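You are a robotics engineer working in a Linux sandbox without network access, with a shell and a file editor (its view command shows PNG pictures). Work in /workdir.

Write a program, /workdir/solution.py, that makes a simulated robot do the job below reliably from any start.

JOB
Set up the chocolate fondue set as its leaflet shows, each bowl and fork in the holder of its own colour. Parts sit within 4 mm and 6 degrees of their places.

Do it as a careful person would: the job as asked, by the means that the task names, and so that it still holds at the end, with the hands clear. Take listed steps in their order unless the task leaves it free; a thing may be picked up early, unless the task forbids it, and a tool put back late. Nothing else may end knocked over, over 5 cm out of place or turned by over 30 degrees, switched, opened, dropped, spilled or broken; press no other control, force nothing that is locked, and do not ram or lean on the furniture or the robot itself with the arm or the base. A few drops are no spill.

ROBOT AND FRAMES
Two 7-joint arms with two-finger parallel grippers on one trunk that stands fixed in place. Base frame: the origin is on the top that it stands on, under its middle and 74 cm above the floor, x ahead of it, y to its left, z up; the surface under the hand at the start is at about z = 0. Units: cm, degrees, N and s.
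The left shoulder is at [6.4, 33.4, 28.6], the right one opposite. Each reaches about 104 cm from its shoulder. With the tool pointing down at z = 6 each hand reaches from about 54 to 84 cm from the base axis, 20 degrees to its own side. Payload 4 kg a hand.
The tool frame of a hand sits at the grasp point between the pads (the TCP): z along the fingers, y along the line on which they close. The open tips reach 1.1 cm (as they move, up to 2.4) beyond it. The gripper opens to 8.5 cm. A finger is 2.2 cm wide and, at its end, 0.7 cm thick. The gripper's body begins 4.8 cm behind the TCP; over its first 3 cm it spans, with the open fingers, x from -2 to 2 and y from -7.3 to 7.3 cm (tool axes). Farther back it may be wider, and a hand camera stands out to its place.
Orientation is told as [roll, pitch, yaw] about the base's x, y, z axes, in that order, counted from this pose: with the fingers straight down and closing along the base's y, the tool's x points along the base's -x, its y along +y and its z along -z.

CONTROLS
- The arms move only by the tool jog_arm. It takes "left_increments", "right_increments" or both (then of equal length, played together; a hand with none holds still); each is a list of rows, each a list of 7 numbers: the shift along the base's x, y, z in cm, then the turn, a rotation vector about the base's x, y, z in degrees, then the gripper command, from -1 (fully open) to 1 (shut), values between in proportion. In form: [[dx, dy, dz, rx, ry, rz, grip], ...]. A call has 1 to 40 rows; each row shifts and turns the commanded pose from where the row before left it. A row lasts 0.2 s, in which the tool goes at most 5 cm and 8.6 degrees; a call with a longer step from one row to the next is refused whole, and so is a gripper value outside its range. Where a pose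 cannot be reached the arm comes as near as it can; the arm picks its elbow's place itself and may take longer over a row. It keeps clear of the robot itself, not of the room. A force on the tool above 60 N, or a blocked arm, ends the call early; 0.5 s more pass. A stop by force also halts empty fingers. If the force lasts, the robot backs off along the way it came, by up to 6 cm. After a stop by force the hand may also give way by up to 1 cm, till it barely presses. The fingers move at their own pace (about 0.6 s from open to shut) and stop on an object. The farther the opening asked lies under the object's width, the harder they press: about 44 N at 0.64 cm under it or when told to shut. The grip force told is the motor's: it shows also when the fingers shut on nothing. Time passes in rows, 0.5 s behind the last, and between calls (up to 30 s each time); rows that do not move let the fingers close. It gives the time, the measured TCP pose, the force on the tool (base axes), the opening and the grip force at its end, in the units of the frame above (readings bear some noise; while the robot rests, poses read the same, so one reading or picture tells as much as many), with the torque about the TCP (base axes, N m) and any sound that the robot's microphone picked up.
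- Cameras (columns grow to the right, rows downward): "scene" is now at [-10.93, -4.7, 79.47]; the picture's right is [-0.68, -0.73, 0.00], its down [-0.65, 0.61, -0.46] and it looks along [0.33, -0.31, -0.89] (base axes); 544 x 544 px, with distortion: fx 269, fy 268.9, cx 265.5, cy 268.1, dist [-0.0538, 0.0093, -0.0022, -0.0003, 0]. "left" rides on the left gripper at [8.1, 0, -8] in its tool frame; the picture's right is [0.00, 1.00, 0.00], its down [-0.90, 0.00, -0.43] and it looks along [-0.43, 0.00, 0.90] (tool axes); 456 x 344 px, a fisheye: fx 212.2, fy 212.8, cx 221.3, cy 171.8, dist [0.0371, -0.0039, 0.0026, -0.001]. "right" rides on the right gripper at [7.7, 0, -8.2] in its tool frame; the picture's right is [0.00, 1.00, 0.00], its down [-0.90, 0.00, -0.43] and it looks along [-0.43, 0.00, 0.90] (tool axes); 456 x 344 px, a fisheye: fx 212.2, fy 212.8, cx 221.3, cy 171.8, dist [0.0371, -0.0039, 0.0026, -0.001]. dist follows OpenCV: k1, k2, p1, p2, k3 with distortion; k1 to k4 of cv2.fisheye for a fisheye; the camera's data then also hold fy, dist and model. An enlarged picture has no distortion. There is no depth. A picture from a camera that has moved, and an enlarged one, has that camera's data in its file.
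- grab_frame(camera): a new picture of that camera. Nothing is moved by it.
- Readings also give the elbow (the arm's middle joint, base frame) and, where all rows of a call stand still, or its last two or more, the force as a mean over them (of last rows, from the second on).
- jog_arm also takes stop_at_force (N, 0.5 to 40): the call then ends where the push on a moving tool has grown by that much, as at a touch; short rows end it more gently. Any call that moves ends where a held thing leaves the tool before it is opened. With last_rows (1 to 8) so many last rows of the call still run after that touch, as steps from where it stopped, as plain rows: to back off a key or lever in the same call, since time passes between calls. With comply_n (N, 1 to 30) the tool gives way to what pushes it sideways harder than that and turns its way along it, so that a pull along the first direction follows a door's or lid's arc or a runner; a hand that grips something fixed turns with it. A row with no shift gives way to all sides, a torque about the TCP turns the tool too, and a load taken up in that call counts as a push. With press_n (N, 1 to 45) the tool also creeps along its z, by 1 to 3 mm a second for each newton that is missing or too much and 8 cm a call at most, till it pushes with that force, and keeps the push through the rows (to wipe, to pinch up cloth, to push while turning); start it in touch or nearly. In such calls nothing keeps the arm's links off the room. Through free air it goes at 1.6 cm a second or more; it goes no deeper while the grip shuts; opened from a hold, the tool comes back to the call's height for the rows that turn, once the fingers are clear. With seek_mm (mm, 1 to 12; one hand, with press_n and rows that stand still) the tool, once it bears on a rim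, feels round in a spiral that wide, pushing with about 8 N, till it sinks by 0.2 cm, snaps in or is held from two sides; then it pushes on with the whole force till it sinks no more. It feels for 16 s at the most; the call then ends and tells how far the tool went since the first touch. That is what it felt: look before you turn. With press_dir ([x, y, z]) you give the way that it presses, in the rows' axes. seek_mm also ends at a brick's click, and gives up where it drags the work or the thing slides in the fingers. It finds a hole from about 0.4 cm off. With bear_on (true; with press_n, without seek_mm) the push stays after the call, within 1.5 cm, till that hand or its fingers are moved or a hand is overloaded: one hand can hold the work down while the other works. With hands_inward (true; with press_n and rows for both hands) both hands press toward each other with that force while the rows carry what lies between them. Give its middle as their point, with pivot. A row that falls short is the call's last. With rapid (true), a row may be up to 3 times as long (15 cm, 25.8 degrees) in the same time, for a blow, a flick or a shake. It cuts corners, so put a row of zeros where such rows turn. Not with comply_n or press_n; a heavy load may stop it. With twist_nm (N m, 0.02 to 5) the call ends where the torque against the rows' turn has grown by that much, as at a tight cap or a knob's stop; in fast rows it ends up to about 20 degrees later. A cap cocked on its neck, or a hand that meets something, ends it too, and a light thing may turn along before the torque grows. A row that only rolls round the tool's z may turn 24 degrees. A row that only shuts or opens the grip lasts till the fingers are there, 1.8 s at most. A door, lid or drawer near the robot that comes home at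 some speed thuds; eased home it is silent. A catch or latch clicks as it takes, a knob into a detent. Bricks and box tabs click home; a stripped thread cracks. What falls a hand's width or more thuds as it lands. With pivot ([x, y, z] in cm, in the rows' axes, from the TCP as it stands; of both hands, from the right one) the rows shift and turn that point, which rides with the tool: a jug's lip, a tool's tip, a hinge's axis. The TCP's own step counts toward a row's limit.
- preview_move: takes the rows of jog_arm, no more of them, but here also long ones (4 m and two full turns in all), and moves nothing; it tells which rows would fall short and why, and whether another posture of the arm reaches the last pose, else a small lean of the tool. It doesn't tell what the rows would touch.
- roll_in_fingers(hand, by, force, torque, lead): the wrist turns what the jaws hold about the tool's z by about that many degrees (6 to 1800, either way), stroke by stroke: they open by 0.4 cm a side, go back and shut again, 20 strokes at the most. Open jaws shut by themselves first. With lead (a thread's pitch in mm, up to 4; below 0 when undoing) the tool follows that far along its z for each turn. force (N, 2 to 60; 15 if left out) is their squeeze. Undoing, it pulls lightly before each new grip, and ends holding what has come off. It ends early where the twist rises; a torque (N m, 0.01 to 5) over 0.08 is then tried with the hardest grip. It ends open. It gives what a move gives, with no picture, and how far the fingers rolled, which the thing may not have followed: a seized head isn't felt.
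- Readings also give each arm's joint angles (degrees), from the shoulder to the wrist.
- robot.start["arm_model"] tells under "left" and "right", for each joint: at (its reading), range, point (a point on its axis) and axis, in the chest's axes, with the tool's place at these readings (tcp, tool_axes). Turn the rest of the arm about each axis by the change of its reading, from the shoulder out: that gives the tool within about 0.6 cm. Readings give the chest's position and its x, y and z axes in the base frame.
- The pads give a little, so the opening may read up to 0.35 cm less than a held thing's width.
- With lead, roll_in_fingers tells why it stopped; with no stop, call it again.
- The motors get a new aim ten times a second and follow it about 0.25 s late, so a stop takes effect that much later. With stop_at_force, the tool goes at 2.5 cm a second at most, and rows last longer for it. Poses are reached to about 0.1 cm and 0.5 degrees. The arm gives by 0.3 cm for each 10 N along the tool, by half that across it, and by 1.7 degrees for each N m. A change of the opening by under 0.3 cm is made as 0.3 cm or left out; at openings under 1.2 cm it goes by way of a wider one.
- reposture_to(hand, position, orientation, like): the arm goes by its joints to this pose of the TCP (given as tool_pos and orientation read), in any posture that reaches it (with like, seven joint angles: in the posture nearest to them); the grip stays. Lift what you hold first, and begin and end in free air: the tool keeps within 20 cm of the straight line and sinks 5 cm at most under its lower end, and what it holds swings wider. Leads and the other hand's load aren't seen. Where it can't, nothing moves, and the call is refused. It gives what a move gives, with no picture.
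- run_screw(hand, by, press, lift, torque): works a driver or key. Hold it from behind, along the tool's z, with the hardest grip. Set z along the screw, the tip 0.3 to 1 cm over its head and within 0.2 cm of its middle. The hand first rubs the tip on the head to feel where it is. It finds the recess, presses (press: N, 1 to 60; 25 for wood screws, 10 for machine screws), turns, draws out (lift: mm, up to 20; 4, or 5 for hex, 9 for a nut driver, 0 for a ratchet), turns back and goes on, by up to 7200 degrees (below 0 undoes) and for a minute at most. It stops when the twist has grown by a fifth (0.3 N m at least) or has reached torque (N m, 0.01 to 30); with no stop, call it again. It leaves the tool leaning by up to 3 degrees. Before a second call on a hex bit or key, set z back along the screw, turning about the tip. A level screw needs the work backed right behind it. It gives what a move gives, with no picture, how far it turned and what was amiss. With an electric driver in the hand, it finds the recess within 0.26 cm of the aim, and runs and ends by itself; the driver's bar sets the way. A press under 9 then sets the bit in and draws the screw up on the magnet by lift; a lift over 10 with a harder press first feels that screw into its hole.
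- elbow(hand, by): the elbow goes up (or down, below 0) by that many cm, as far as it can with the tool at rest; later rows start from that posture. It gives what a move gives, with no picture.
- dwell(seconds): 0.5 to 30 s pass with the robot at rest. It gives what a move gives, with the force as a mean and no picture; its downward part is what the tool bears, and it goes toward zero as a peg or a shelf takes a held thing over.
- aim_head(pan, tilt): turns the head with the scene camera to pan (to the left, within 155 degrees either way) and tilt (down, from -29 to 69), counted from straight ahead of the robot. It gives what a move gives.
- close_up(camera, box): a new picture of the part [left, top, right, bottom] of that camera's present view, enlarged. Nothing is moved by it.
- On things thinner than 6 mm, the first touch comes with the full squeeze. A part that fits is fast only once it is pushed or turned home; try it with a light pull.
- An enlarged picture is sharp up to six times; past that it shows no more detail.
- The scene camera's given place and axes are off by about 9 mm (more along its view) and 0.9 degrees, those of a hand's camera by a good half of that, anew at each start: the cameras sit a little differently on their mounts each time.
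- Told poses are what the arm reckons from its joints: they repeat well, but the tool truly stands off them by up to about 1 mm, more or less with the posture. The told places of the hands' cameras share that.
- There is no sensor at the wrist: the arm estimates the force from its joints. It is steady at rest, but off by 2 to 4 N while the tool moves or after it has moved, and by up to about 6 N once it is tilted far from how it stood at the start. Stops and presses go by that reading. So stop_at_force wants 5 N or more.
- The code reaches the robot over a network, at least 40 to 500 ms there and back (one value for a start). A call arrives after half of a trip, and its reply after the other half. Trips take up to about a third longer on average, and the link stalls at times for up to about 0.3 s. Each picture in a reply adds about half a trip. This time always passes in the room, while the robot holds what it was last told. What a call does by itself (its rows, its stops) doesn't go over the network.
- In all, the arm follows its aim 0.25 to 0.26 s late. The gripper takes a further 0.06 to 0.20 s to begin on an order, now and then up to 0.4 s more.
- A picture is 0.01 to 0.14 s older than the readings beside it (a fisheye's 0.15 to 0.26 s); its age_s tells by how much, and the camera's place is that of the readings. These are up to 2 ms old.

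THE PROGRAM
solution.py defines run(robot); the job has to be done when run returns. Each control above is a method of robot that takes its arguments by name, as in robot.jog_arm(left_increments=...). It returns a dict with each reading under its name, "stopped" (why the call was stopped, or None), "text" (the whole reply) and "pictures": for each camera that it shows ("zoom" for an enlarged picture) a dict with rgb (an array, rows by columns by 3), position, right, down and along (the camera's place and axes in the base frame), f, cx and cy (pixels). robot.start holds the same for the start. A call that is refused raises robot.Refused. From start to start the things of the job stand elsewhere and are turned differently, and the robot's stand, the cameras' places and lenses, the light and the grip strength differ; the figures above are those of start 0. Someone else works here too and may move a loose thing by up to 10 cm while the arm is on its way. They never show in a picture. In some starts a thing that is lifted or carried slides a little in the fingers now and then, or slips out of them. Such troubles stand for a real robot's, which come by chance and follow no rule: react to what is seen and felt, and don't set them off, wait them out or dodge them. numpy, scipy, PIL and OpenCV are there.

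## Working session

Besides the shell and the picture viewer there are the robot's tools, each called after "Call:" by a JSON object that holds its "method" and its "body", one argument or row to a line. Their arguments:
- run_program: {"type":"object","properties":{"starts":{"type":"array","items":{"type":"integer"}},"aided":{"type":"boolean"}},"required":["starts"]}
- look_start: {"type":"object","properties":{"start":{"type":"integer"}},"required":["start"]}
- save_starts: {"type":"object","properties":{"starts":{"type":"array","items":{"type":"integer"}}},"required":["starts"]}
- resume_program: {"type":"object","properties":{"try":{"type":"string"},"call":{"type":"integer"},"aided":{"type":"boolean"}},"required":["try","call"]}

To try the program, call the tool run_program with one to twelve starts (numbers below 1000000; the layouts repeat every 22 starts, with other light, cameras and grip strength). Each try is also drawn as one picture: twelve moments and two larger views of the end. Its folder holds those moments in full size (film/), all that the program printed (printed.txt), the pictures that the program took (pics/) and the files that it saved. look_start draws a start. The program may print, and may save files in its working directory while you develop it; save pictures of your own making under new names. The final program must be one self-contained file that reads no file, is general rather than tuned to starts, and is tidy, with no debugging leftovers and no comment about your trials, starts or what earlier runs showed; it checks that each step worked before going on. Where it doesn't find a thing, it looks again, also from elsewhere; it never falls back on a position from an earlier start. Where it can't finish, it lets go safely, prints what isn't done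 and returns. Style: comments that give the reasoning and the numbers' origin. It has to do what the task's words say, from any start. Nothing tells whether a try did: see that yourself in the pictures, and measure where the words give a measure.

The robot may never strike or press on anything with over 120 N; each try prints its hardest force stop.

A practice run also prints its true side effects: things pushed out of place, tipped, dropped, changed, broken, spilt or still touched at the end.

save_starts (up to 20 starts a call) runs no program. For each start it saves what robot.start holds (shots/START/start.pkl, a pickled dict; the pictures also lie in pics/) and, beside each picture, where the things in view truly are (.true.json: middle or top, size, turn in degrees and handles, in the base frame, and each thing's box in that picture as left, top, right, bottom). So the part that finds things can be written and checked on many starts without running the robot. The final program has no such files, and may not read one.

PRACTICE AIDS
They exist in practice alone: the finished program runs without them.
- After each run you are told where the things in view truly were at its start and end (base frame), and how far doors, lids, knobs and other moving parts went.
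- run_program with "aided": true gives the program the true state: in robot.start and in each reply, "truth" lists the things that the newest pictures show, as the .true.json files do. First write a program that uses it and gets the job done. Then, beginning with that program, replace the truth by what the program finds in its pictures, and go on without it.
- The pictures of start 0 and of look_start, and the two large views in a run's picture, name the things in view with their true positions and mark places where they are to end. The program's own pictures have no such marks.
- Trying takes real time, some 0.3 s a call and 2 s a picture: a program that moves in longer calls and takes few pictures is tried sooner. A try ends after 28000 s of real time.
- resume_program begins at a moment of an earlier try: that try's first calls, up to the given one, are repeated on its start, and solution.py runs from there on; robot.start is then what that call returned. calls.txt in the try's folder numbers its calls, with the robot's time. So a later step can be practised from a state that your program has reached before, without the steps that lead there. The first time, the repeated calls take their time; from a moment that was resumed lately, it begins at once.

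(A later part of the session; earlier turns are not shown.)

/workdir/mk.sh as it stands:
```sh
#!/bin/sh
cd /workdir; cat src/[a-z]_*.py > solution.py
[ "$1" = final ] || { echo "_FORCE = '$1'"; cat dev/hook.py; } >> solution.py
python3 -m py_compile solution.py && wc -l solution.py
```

```bash
cd /workdir && cat src/h_job.py; cat dev/hook.py; cat dev/sum.sh
```

```text
# ------------------------------------------------------------------------------------------ the job

STAND_OFF = 7.0    # from this far off, the camera sees the part past the fingers
# The holders' chamfers catch an error of 0.2 cm. After a miss the part is measured anew and then
# offered beside the aim, most of all along x, the line of sight, where the camera measures worst.
OFFERS = (0, 0), (0, 0), (0.25, 0), (-0.25, 0), (0, 0.2), (0, -0.2), (0.45, 0), (-0.45, 0)
# For each attempt at a part: the hand's favoured yaw, so that a setback is not met the same way again,
# and the most it may slant at the goal. From 60 degrees on, the camera no longer sees the holder.
ATTEMPTS = (0, 60), (0, 60), (70, 60), (-70, 60), (0, 95), (120, 60), (-120, 95), (0, 60), (0, 95)


class Job(Scene):
    most_slant = ATTEMPTS[0][1]
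    way_out = None    # the pose to back out to, while the hand is down between things

    # ---- choosing how to hold a part

    def goal(self, part):
        """Where the part is to be: on its seat, centred on the part that carries it."""
        shift = (part.on.rest.p - part.on.seat.p) * (1, 1, 0) if part.on and part.on.rest else 0
        return self.board.pose @ part.seat.shifted(shift)

    def ease_of(self, tool, opening, solids, way=UP):
        """The awkwardness of coming straight to a pose and leaving again."""
        tools = [tool] + [tool.shifted(0.5 * UP + far * way) for far in (2.2, 4.8, 7.5)]
        return self.awkwardness(tools, opening, solids) + abs(self.arm.polar(tool)[0][3] - self.favoured_yaw) / 200

    def hidden_share(self, part, pose, tool):
        """How much of a part other things hide from the camera."""
        eye, points = (tool @ self.arm.told_mount).p, pose @ part.skin[::1 + len(part.skin) // 30]
        return np.any([solid.entry(eye, points) < 1 for solid in self.solids(part)], 0).mean()

    def best_placing(self, part, held, width):
        """(cost, tool pose) of the easiest way to hold the part at its goal."""
        # A rod has to point the camera's way, to be measured, and a fork has to be held by its handle.
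        most_slant = 85 if part.shape is LEG else self.most_slant    # a short rod keeps its holder in sight
        if angle_between(held.axis, -UP) > most_slant or part.is_rod and (held.axis[0] > 0.2 or width < 1):
            return np.inf, None
        solids = self.obstacles(part)
        tools = [self.goal(part) @ spun(angle) @ held.inverse() for angle in range(0, 360, part.shape.symmetry or 10)]
        return cheapest(*((self.ease_of(tool, width + 1, solids), tool) for tool in tools))

    def can_pass(self, part, pose, way, far, room=0):
        """Whether the part can go that far along a way and keep that much room, or as much as it has now."""
        solids, points = self.obstacles(part), pose @ part.skin
        passed = np.vstack([points + 0.3 * UP + step * way for step in np.arange(far + 0.5)])
        return (gaps(passed, solids, 1) > np.minimum(gaps(points, solids, 1), room) - 0.25).all()

    def ways_out(self, part, pose):
        """The directions in which a part can be drawn to where it is free to rise, the steepest first."""
        if not is_lying(pose):
            return [pose.axis if angle_between(pose.axis, UP) > 10 else UP]
        ways = [UP] + [turn(z=heading(pose.axis) + azimuth) @ turn(y=slope) @ UP
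                       for slope in (35, 75) for azimuth in range(0, 360, 45)]
        return [way for way in ways if self.can_pass(part, pose, way, STAND_OFF)
                and self.can_pass(part, pose.shifted(STAND_OFF * way), UP, 12, room=1)]

    def best_grip(self, part, pose):
        """(cost, grip) of the grip that is easiest at both ends.

        One that takes the part but does not suit the goal is the last resort: the part is then
        set aside and taken anew.
        """
        solids, ways, placings, best = self.obstacles(part), self.ways_out(part, pose), {}, (np.inf, None)
        for grip in part.grips(pose):
            tool = pose @ grip.tool
            if grip.cost + placings.get(grip.kind, 0) >= best[0] or self.awkwardness([tool], grip.opening, solids) >= best[0]:
                continue
            for way in ways:
                cost = grip.cost + 10 * (1 - way[2]) + self.ease_of(tool, grip.opening, solids, way)
                if cost < best[0]:
                    if grip.kind not in placings:
                        held = grip.tool.inverse()
                        # The hand can lean far only one way, and that way has to right the part.
                        resort = 40 if part.is_rod or held.axis[0] < -0.1 else 55
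                        placings[grip.kind] = min(resort, self.best_placing(part, held, grip.width)[0])
                    cost += placings[grip.kind] + 10 * self.hidden_share(part, pose, tool) ** 2
                    best = cheapest(best, (cost, grip._replace(way=way)))
                if cost < np.inf:
                    break
        return best

    def best_drag(self, part):
        """(cost, grip, shift) with which the fingertips draw a lying rod lengthwise to where it can be taken."""
        solids, along, best = self.obstacles(part), unit(part.pose.axis * (1, 1, 0)), (np.inf, None, None)
        grips = [grip for grip in part.straddles(part.pose)
                 if self.ease_of(part.pose @ grip.tool, grip.opening, solids) < np.inf]
        for way, far in product((along, -along), (3, 6, 9) if grips else ()):
            end = part.pose.shifted(far * way)
            if self.can_pass(part, part.pose, way, far) and self.inner_table.distance(end @ part.skin).max() < 2:
                afterwards = far + min(100, self.best_grip(part, end)[0])
                for grip in grips:
                    tools = [(part.pose @ grip.tool).shifted(step * way) for step in range(far + 1)]
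                    cost = afterwards + angle_between(tools[0].axis, -UP) / 10
                    if cost < best[0]:
                        best = cheapest(best, (cost + self.awkwardness(tools, grip.opening, solids), grip, far * way))
        return best

    # ---- taking a part

    @property
    def holding(self):
        return self.load and self.arm.width > self.grip.width / 2

    def come_before(self, part, grip):
        """Bring the fingers before the part and measure it; returns the view and the grip's tool pose."""
        self.arm.opening, off = grip.opening, 0.5 * UP + (STAND_OFF - 0.5) * grip.way
        self.travel((part.pose @ grip.tool).shifted(off))
        views = self.arm.look(part.bounds(1.5))
        if self.measure(part, views, part.play) < part.play.proof:
            raise Setback('it is not where it was')
        self.way_out = (part.pose @ grip.tool).shifted(off)
        self.arm.move(self.way_out)
        return views, part.pose @ grip.tool

    def drag_out(self, part):
        """Wedged between the fingertips, a rod follows them rather than what it lies on."""
        _, grip, shift = self.best_drag(part)
        if grip:
            _, tool = self.come_before(part, grip)
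            self.arm.feel(tool.shifted(-part.radius * UP), pace=0.5)
            self.way_out = None
            self.arm.wipe(shift)
            part.pose = part.pose.shifted(shift)

    def take(self, part):
        arm, (cost, grip) = self.arm, self.best_grip(part, part.pose)
        is_lying_rod = part.is_rod and is_lying(part.pose)
        if is_lying_rod and part.shape is LEG:    # both its ends are alike
            flipped = part.pose @ Pose(2 * LEG.solids[0].pose.p, turn(x=180))
            cost, grip, part.pose = cheapest((cost, grip, part.pose), (*self.best_grip(part, flipped), flipped))
        if not grip:
            if is_lying_rod:
                self.drag_out(part)
            raise Setback('there is no room to take it')
        views, tool = self.come_before(part, grip)
        # A lying rod leaves 0.6 cm under its axis, so the tips feel for what it lies on.
        deeper = 0.3 * is_lying_rod
        if not arm.feel(tool.shifted(0.5 * UP), tool.shifted(-deeper * UP), pace=0.5):
            if arm.tool.p[2] - tool.p[2] > deeper:
                raise Setback('the fingers met something')
            arm.move(arm.tool.shifted(0.15 * UP))
        # Someone may have moved it meanwhile, so the last look has to show it by itself, if it can.
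        views += arm.look(part.bounds(1.0))
        settled = part.play._replace(search=(0,) * 6)
        is_gone = self.hidden_share(part, part.pose, tool) < 0.7 and self.measure(part, views[1:], settled) < SEEN
        if is_gone or self.measure(part, views, settled) < part.play.proof:
            raise Setback('it is not where it was')
        arm.set_opening(0)
        if not max(grip.width - 0.5, grip.width / 2) < arm.width < grip.width + 0.6:
            raise Setback('the fingers did not close on it')
        # Closing centres the part and lays its axis along the pads.
        seen = views[1].tool.inverse() @ part.pose
        self.held = Pose(seen.p, swing(seen.axis, seen.axis * (1, 0, 1)) @ seen.R)
        self.held.p[1] = grip.tool.inverse().p[1]
        # A standing part is lifted 2 cm more than a socket or tube is deep.
        far = part.depth + 1.5 if part.is_untouched else STAND_OFF
        self.load, self.grip, self.way_out, part.slot, part.play = part, grip, None, None, FALLEN
        arm.move(arm.aim.shifted(0.5 * UP), arm.aim.shifted(0.5 * UP + far * grip.way), pace=1.0)

    # ---- setting it in

    def errors(self, part):
        """How far the part is from its goal: sideways at the holder's mouth, up, in tilt and in turn."""
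        off = self.goal(part).inverse() @ part.pose
        step = part.shape.symmetry
        twist = abs(wrap(heading(off.R[:, 0]) * 360 / step) * step / 360) if step else 0
        return np.hypot(*(off @ (part.depth * UP))[:2]), off.p[2], angle_between(off.axis, UP), twist

    def check_seat(self, part):
        """Note whether the part, as last measured, sits within the 4 mm and 6 degrees."""
        sideways, up, tilt, twist = self.errors(part)
        # A part that is perched on its holder has one side raised by the holder's depth, 0.5 cm or
        # more. A fork leans in its tube, which puts it up to 0.25 cm farther aside.
        raised = abs(up) + part.radius * np.sin(np.radians(tilt))
        seated = sideways < 0.4 + 0.04 * part.depth and raised < 0.4 and max(tilt, twist) < 6
        part.rest = self.board.pose.inverse() @ part.pose if seated else None
        return seated

    def aligned(self, part, tool):
        """The tool pose nearest to the given one that holds the part at its goal."""
        goal, now = self.goal(part), tool @ self.held
        angle = heading(goal.R.T @ swing(now.axis, goal.axis) @ now.R[:, 0])
        step = part.shape.symmetry
        return goal @ spun(step * round(angle / step) if step else angle) @ self.held.inverse()

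    def sight(self, part):
        """Measure the held part and the board from one place, so that the camera's errors cancel.

        Returns the tool's pose, or None if the board is not where it was.
        """
        part.pose = self.arm.aim @ self.held
        views = self.arm.look(part.bounds(1.5), None)
        if not self.holding or self.measure_load(views[:1]) < SEEN:
            raise Setback('it is not seen in the fingers')
        return views[0].tool if self.measure_board(views) > SEEN else None

    def hover(self, part, height):
        """Bring the part that high over its goal; returns the tool pose that would seat it."""
        for _ in range(4):
            cost, tool = self.best_placing(part, self.held, self.grip.width)
            if cost == np.inf:
                raise Setback('it cannot be set in as it is held')
            self.travel(tool.shifted(height * UP))
            tool = self.sight(part)
            sideways, _, tilt, _ = self.errors(part)
            if not tool:
                self.look_for(self.board, self.find_standing, self.board.middle)
            elif sideways < 0.6 and tilt < 3:
                return self.aligned(part, tool)
        raise Setback('it does not come over its holder')

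    def has_sunk_in(self, part):
        part.pose = self.arm.tool @ self.held
        if self.errors(part)[1] > 0.25:    # on a rim it stops 0.5 cm or more higher
            return False
        # A fork can also glance off and sink beside its tube, 1 cm or more from the middle.
        return part.shape not in FORKS.values() or self.sight(part) and self.errors(part)[0] < 0.6

    def let_go(self):
        self.arm.set_opening(self.arm.width + 1.0)
        self.load = None
        self.arm.move(self.arm.aim.shifted(STAND_OFF * UP), pace=1.5)

    def put(self, part):
        arm, height = self.arm, part.depth + 3.5
        for offer in OFFERS:
            tool = self.hover(part, height)
            tool = tool.shifted(level(tool) @ (*offer, 0))
            arm.move(tool.shifted(height * UP), tool.shifted((part.depth + 1.0) * UP), pace=1.0)
            arm.touch(tool.shifted(-0.2 * UP), pace=0.25)
            if self.has_sunk_in(part):
                break
            arm.move(tool.shifted(height * UP), pace=1.0)
        else:
            raise Setback('it does not go in')
        part.pose = self.aligned(part, arm.tool) @ self.held
        self.let_go()
        views = arm.look(part.bounds(1.5), None)
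        self.measure_board(views)
        if self.measure(part, views[:1], IN_SEAT) < SEEN or not self.check_seat(part):
            raise Setback('it does not sit right')

    # ---- after a setback

    def free_places(self, part):
        """The roomiest places on the table, 7 cm apart."""
        places = self.inner_table.pose.p * (1, 1, 0) + grid(*(span(half - 4, 2) for half in self.inner_table.half[:2]), [0])
        room, roomy = self.room_at(places + UP, part), []
        while len(roomy) < 24 and room.max() > 2.5:
            roomy.append(places[room.argmax()])
            room[np.linalg.norm(places - roomy[-1], axis=1) < 7] = 0
        return roomy

    def regrips(self, part, rest):
        """For each lean of the hand, one grip that takes the part from the table and suits the goal."""
        found = {}
        for grip in part.grips(rest):
            tool = rest @ grip.tool
            lean = round(10 * tool.R[2, 0])
            if (lean not in found and (tool @ hand_points(grip.opening))[:, 2].min() > -0.1
                    and self.best_placing(part, grip.tool.inverse(), grip.width)[0] < 30):
                found[lean] = grip
        return found.values()

    def best_resting(self, part, slant):
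        """(cost, tool pose) that lays the held part on free table at a slant, where it is best taken anew."""
        R = turn(y=slant) @ turn(z=90 - heading(self.held.R[1]))
        points = part.skin @ R.T
        rest = Pose(-np.r_[(points.min(0) + points.max(0))[:2] / 2, points[:, 2].min()], R)
        # Where the fingertips reach lower than the part, it drops that last bit.
        drop = max(0, 0.25 - (rest @ self.held.inverse() @ hand_points(self.grip.width))[:, 2].min())
        regrips, solids, best = () if slant % 90 else self.regrips(part, rest), self.obstacles(), (np.inf, None)
        for place, yaw in product(self.free_places(part) if drop < 1 else (), range(0, 360, 20)):
            pose = Pose(place) @ spun(yaw) @ rest
            tool, skin = pose.shifted(drop * UP) @ self.held.inverse(), pose @ part.skin
            cost = drop + np.linalg.norm(place - self.arm.aim.p) / 30 + self.ease_of(tool, self.grip.width + 1, solids)
            if cost < best[0] and self.inner_table.distance(skin).max() < 0 and gaps(skin, solids[1:], 1.5).min() >= 1.5:
                # Failing these, a far place is better: there the hand can lean both ways.
                cost += min([50 - self.arm.polar(tool)[0][0] / 4] + [grip.cost + self.ease_of(pose @ grip.tool, grip.opening, solids) for grip in regrips])
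                best = cheapest(best, (cost, tool))
        return best

    def set_aside(self, part):
        """Lay the held part on the table, as near to upright as the hand allows."""
        # A round part tips upright from 50 degrees, and onto its side from 70 to 110.
        slants = (90, 75, 60) if part.is_rod else (0, 30, 45, 90, 75, 105, 180) if part.can_lie else (0,)
        tools = (cheapest(self.best_resting(part, slant), self.best_resting(part, -slant))[1] for slant in slants)
        tool = next(filter(None, tools), None)
        if tool:
            with suppress(Setback):
                self.travel(tool.shifted(4 * UP))
        # The part may sit otherwise than is thought, so it is let go only where it is felt to rest.
        lowest = (self.arm.aim @ self.held @ part.skin)[:, 2].min()
        if self.holding:
            self.arm.feel(self.arm.aim.shifted(-(lowest + 1) * UP), pace=0.3)
        part.pose = self.arm.tool @ self.held
        self.let_go()

    def free_hand(self, part):
        """Leave the hand empty, open and above everything."""
        arm = self.arm
        if self.holding:
            self.set_aside(part)
        elif self.load:
            part.pose, self.load = arm.tool @ self.held, None
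        arm.set_opening(max(arm.opening, arm.width + 1.0))
        if self.way_out:
            arm.follow([arm.aim.shifted(0.5 * UP), self.way_out], 1.0)
        arm.follow([arm.aim.shifted(max(20 - arm.aim.p[2], 0.1) * UP)], 2.0)
        arm.set_opening(FULL_OPENING)
        self.way_out = None

    def find_again(self, part, may_stand):
        """A part that was never lifted has most likely just been moved, alone or with its rack."""
        thing = self.rack if part.slot else part
        if may_stand and part.is_untouched:
            return self.look_for(thing, self.find_standing, thing.middle)
        near = part.middle if part.pose else None
        part.pose = part.slot = part.rest = None
        self.look_for(part, self.find_fallen, near)

    # ---- the whole

    def settle(self, part, lost=False):
        """Get a part onto its seat from wherever it is; False if every attempt failed."""
        for attempt, (self.favoured_yaw, self.most_slant) in enumerate(ATTEMPTS):
            try:
                if attempt or lost:
                    self.free_hand(part)
                    self.find_again(part, may_stand=attempt < 2)
                if not self.check_seat(part):
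                    self.take(part)
                    self.put(part)
                return True
            except Setback as setback:
                print(f'{part.name}: {setback}')
        self.free_hand(part)
        return False

    def inspect(self):
        """Look the finished set over; returns the parts that are not seen on their seats.

        The others are hidden under the pot and the lid, which would not sit right without them.
        """
        whole = np.vstack([thing.bounds(1.0) for thing in (self.board, *self.parts)])
        views = self.views_of(self.board.pose @ (8 * UP), 34, (-70, 0, 70), whole)
        self.measure_board(views)
        exposed = [part for part in self.parts if part.name.endswith(('bowl', 'lid', 'fork'))]
        return [part for part in exposed if self.measure(part, views, IN_SEAT) < SEEN or not self.check_seat(part)]

    def work(self):
        for attempt in range(3):
            try:
                self.survey()
                break
            except Setback as setback:
                print(f'survey: {setback}')
        else:
            return
        # The leaflet's order binds, so the work ends at a part that cannot be seated.
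        if all(self.settle(part) for part in self.parts):
            for part in self.inspect():
                self.settle(part, lost=True)


def run(robot):
    job = Job(robot)
    try:
        park_left_arm(robot)
        job.work()
    except (Setback, robot.Refused) as reason:
        print(f'stopped: {reason}')
    missing = [part.name for part in job.parts if not part.rest]
    print('Not done: ' + ', '.join(missing) if missing else 'The fondue set is set up.')


# ================= development instrumentation =================
import pickle as _pk, time as _tm, traceback as _tb, os as _os
_L = open('log.txt', 'w')
def _log(*a):
    print(*a, file=_L, flush=True)
np.set_printoptions(precision=2, suppress=True, linewidth=200)
class _Rec:
    def __init__(s, robot):
        s.r = robot; s.start = robot.start; s.Refused = robot.Refused; s.n = 0; s.truth = {}; s.t = 0; s.drop = None
        s.f = open('rec.pkl', 'wb'); _pk.dump(('start', {}, robot.start), s.f); s.note(robot.start)
    def note(s, r):
        s.t = r.get('t', s.t)
        if r.get('pictures'): s.truth = r.get('truth', [])
    def __getattr__(s, name):
        def call(**k):
            forced = name == 'jog_arm' and s.drop
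            if forced:
                rows = k['right_increments']; at = int(s.drop[0] * len(rows)); g = 1 - 2 * (s.drop[1] + 1.2) / 8.5; s.drop = None
                k = dict(right_increments=(rows[:at] + [row[:6] + [g] for row in rows[at:at + 4]] + [[0] * 6 + [1]] * 4)[-40:])
            r = getattr(s.r, name)(**k); s.n += 1; s.note(r)
            if forced: r = dict(r, stopped='FORCED the held thing left the tool')
            _pk.dump((name, k, r), s.f); s.f.flush()
            if name == 'jog_arm' and 'right_increments' in k:
                extra = [l for l in r['text'].split('\n') if not l.startswith(('t:', 'left_', 'right', 'chest', 'head'))]
                if r['stopped'] and 'left the tool' in r['stopped']: _log('  DROP')
                _log('    #%d jog %d rows t=%.0f' % (s.n, len(k['right_increments']), s.t), np.array(r['right_tool_pos']), 'F', r['right_wrist_force'], 'w', r['right_grip_width'], 'q', np.round(r['right_joint angles']).astype(int), (r['stopped'] or '')[:70], *[e[:100] for e in extra if not e.startswith('stopped')])
            return r
        return call
_NAMES = {'pot': 'fondue pot', 'lid': 'fondue pot lid', 'board': 'fondue board'}
def _true(job, thing):
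    n = thing.name; n = _NAMES.get(n, n).replace(' bowl', ' dip bowl').replace(' fork', ' fondue fork')
    if n.startswith('leg'): n = 'stand leg'
    c = [t for t in job.arm.robot.truth if t['name'] == n]
    if not c or not thing.pose: return ''
    h = c[0]['size'][2] / 2; mid = thing.pose @ np.array([2.35 if n == 'fondue pot' else 0, 0, h])
    t = min(c, key=lambda t: np.linalg.norm(mid - t['centre']))
    return 'vs truth %s tilt %s foot %.1f yaw %.0f' % (mid - t['centre'], t['tilt'], t['foot_top_z'][0], wrap(heading(thing.pose.R[:, 0]) - t['yaw'] + 90))
_K = [0]
def _draw(job, thing, views, tag):
    _os.makedirs('dbg', exist_ok=True)
    for v in views[-1:]:
        im = cv2.resize((255 * v.rgb[..., ::-1] ** 0.75).astype(np.uint8), (456, 456))
        if thing.pose:
            P, _ = v.outline(thing.shape, thing.pose, job.solids(thing))
            for u in v.project(thing.pose @ P): cv2.circle(im, tuple(int(x) for x in np.round(u * 16)), 11, (255, 0, 255), -1, cv2.LINE_AA, 4)
        cv2.imwrite('dbg/%03d_%s_%s.png' % (job.arm.robot.n, thing.name.replace(' ', ''), tag), im)
def _desc(p):
    return '%s tilt %.1f' % (p.p, angle_between(p.axis, UP)) if p else 'None'
def _wrap(cls, name, after):
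    if not hasattr(cls, name): return
    f = getattr(cls, name)
    def g(s, *a, **k):
        t = _tm.process_time()
        try: r = f(s, *a, **k)
        except Setback as e:
            if not getattr(e, 'told', 0): _log('  !! Setback in', name, ':', e); e.told = 1
            raise
        after(s, r, _tm.process_time() - t, *a, **k); return r
    setattr(cls, name, g)
def _m(s, r, t, thing, views, *a, **k):
    _log('  measure', thing.name, r if isinstance(r, bool) else '%.2f' % r, _desc(thing.pose), _true(s, thing)); _draw(s, thing, views, 'm')
def _ml(s, r, t, views, *a, **k):
    _log('  load', '%.2f' % r, 'held', s.held.p, turn_vector(s.held.R @ s._h0.R.T), 'slid', s.held.p - s._h0.p, _true(s, s.load), 'cpu %.1f' % t); _draw(s, s.load, views, 'h')
def _cg(s, r, t, part, pose):
    if not r[1]: return _log('== %s #%d no grip' % (part.name, s.arm.robot.n), _desc(pose), 'cpu %.1f' % t)
    tool = pose @ r[1].tool
    _log('== %s #%d' % (part.name, s.arm.robot.n), _desc(pose), 'cost %.1f' % r[0], 'polar', s.arm.polar(tool)[0], 'lean %.0f slant %.0f' % (angle_between(tool.axis, -UP), angle_between(r[1].tool.axis, -UP)), 'w', r[1].width, 'way', r[1].way, 'cpu %.1f' % t)
def _truths(s, part):
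    n = _NAMES.get(part.name, part.name).replace(' bowl', ' dip bowl').replace(' fork', ' fondue fork')
    return [(t['centre'], t['tilt']) for t in s.arm.robot.truth if t['name'] == n or n[:3] == 'leg' == t['name'][-3:]]
_wrap(Scene, 'measure', _m); _wrap(Scene, 'measure_load', _ml); _wrap(Job, 'best_grip', _cg)
_wrap(Scene, 'find_standing', lambda s, r, t, thing, *a, **k: _log('  find', thing.name, r, _desc(thing.pose), _true(s, thing), 'cpu %.1f' % t))
_wrap(Scene, 'find_fallen', lambda s, r, t, thing, *a, **k: _log('  REFIND', thing.name, r, '#%d' % s.arm.robot.n, _desc(thing.pose), _truths(s, thing), 'cpu %.1f' % t))
_wrap(Job, 'best_drag', lambda s, r, t, part: _log('  DRAG', '%.1f' % r[0], r[1] and r[1].kind, r[2], 'cpu %.1f' % t))
_wrap(Job, 'hover', lambda s, r, t, part, *a, **k: _log('  hover errors', np.array(s.errors(part))))
_wrap(Job, 'check_seat', lambda s, r, t, part, *a, **k: s.errors(part)[0] < 3 and _log('  SEAT', part.name, r, np.array(s.errors(part))))
_wrap(Job, 'best_resting', lambda s, r, t, part, sl: r[1] and _log('  ASIDE', sl, '%.1f' % r[0], r[1] and _desc(r[1] @ s.held), 'cpu %.1f' % t))
_wrap(Job, 'settle', lambda s, r, t, part, *a, **k: _log('  PUT' if r else '  !! GAVE UP', part.name, 't=%.0f' % s.arm.robot.t))
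def _tk(s, r, t, part): s._h0 = s.held
_wrap(Job, 'take', _tk)
for _n in 'travel', 'look_for': _wrap(Scene, _n, lambda *a, **k: None)
_wrap(Job, 'put', lambda *a, **k: None)
_wrap(Scene, 'calibrate', lambda s, r, t, *a: _log('  seat', s.arm.seat.p, turn_vector(s.arm.seat.R), 'board', s.board.pose.p, _true(s, s.board)))
_wrap(Arm, 'route', lambda s, r, t, *a: _log('    route top %.0f n %d cpu %.1f' % (max(p.p[2] for p in r), len(r), t)))
_sf = search_fallen
def search_fallen(*a):
    r = _sf(*a); _log('   cands', *['%.2f %s;' % (m, _desc(p)) for m, p in r[:4]]); return r
if _FORCE:
    import re as _re
    _travel, _done = Scene.travel, set()
    def _tr(s, end):
        if s.load and _re.search(_FORCE, s.load.name) and s.load.name not in _done:
            _done.add(s.load.name)
            s.arm.robot.drop = (np.random.default_rng(int(abs(s.arm.aim.p[0]) * 1000)).uniform(0.05, 0.95), s.grip.width)
        _travel(s, end)
    Scene.travel = _tr
    ATTEMPTS = ATTEMPTS[:7]
    class _Gone(Exception): pass
    _fa = Job.find_again
    def _find_again(s, part, **k):
        try: _fa(s, part, **k)
        except Setback:
            part.misses = getattr(part, 'misses', 0) + 1
            t = [t for t in s.arm.robot.truth if t['name'].split()[0] == part.name.split()[0] and t['name'][-4:] == part.name[-4:]]
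            if part.misses > 1 or t and t[0]['centre'][2] < -9: raise _Gone
            raise
    Job.find_again = _find_again
    def _work(s):
        s.survey()
        if 'WIND' in _FORCE:
            a = s.arm; s.travel(a.from_polar((36, 30, 40, 0), FINGERS_DOWN))
            a.readings = a.robot.reposture_to(hand='right', position=a.readings['right_tool_pos'], orientation=a.readings['right_orientation'], like=[-130, -7, -160, 82, 0, 92, 0]); a.aim = a.tool
            _log('WOUND', a.readings['right_joint angles'])
        for part in s.parts:
            if part.on and not part.on.rest or 'ring' in part.name and not all(p.rest for p in s.parts[2:5]): continue
            try: s.settle(part)
            except _Gone: _log('  !! GONE', part.name)
    Job.work = _work
_wrap(Arm, 'unwind', lambda s, r, t: _log('  UNWOUND', s.readings['right_joint angles'], s.readings['text'][-200:]))
_C = open('cases.pkl', 'wb')
_P = lambda p: None if p is None else (p.p, p.R)
_S = lambda ss: [(_P(x.pose), x.half, x.is_round) for x in ss]
_vi = View.__init__
_ROBOT = [None]
def _vinit(s, picture, camera, tool, screens, white):
    _vi(s, picture, camera, tool, screens, white); s._rec = (_ROBOT[0].n, _S(screens))
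View.__init__ = _vinit
def _case(name):
    f = getattr(Scene, name)
    def g(s, *a, **k):
        thing, views = (s.load, a[0]) if name == 'measure_load' else a[:2]
        _pk.dump(dict(kind=name, name=thing.name, args=[tuple(x) if isinstance(x, tuple) else x for x in a[2:]], kw=k, white=s.arm.white, held=_P(s.held), width=s.grip and s.grip.width, slots=[p.name for p in s.parts if p.slot], rests={p.name: _P(p.rest) for p in s.parts}, unknown=_S([s.unknown]),
                      poses={t.name: _P(t.pose) for t in s.things}, views=[(*v._rec, _P(v.camera), _P(v.tool)) for v in views]), _C); _C.flush()
        return f(s, *a, **k)
    setattr(Scene, name, g)
_case('measure'); _case('measure_load'); _case('find_fallen'); _case('find_standing')
_run = run
_print = print
def print(*a, **k):
    if k: _print(*a, **k)
    elif a[0].startswith(('Not done', 'The fondue', 'stopped', 'CRASH')): _print(a[0][:100]); _log(*a)
def run(robot):
    _ROBOT[0] = _Rec(robot)
    try: _run(_ROBOT[0])
    except BaseException:
        _log(_tb.format_exc()); print('CRASH', _tb.format_exc()[-80:])
#!/bin/sh
for d in /workdir/runs/$1*; do echo $(basename $d) puts $(grep -c PUT $d/log.txt) $(grep PUT $d/log.txt | tail -1 | sed 's/.* t=/t=/') touches $(grep -c 'jog.*force on the tool' $d/log.txt); grep -E 'DROP|REFIND|ASIDE|!! |Error|^==|SEAT.*False' $d/log.txt | sed -e 's/  */ /g' | cut -c1-${2:-170} | awk '/^==/{last=$2" "$3" "$4; next} {print "   ["last"]", $0}'; done
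```

```bash
cd /workdir && ./mk.sh '' && rm -rf /tmp/src_026 && cp -r src /tmp/src_026 && df -h /workdir | tail -1 && du -sh runs
```

```text
1841 solution.py
/dev/vda        252G  8.9G   73G  11% /
7.4G	runs
```

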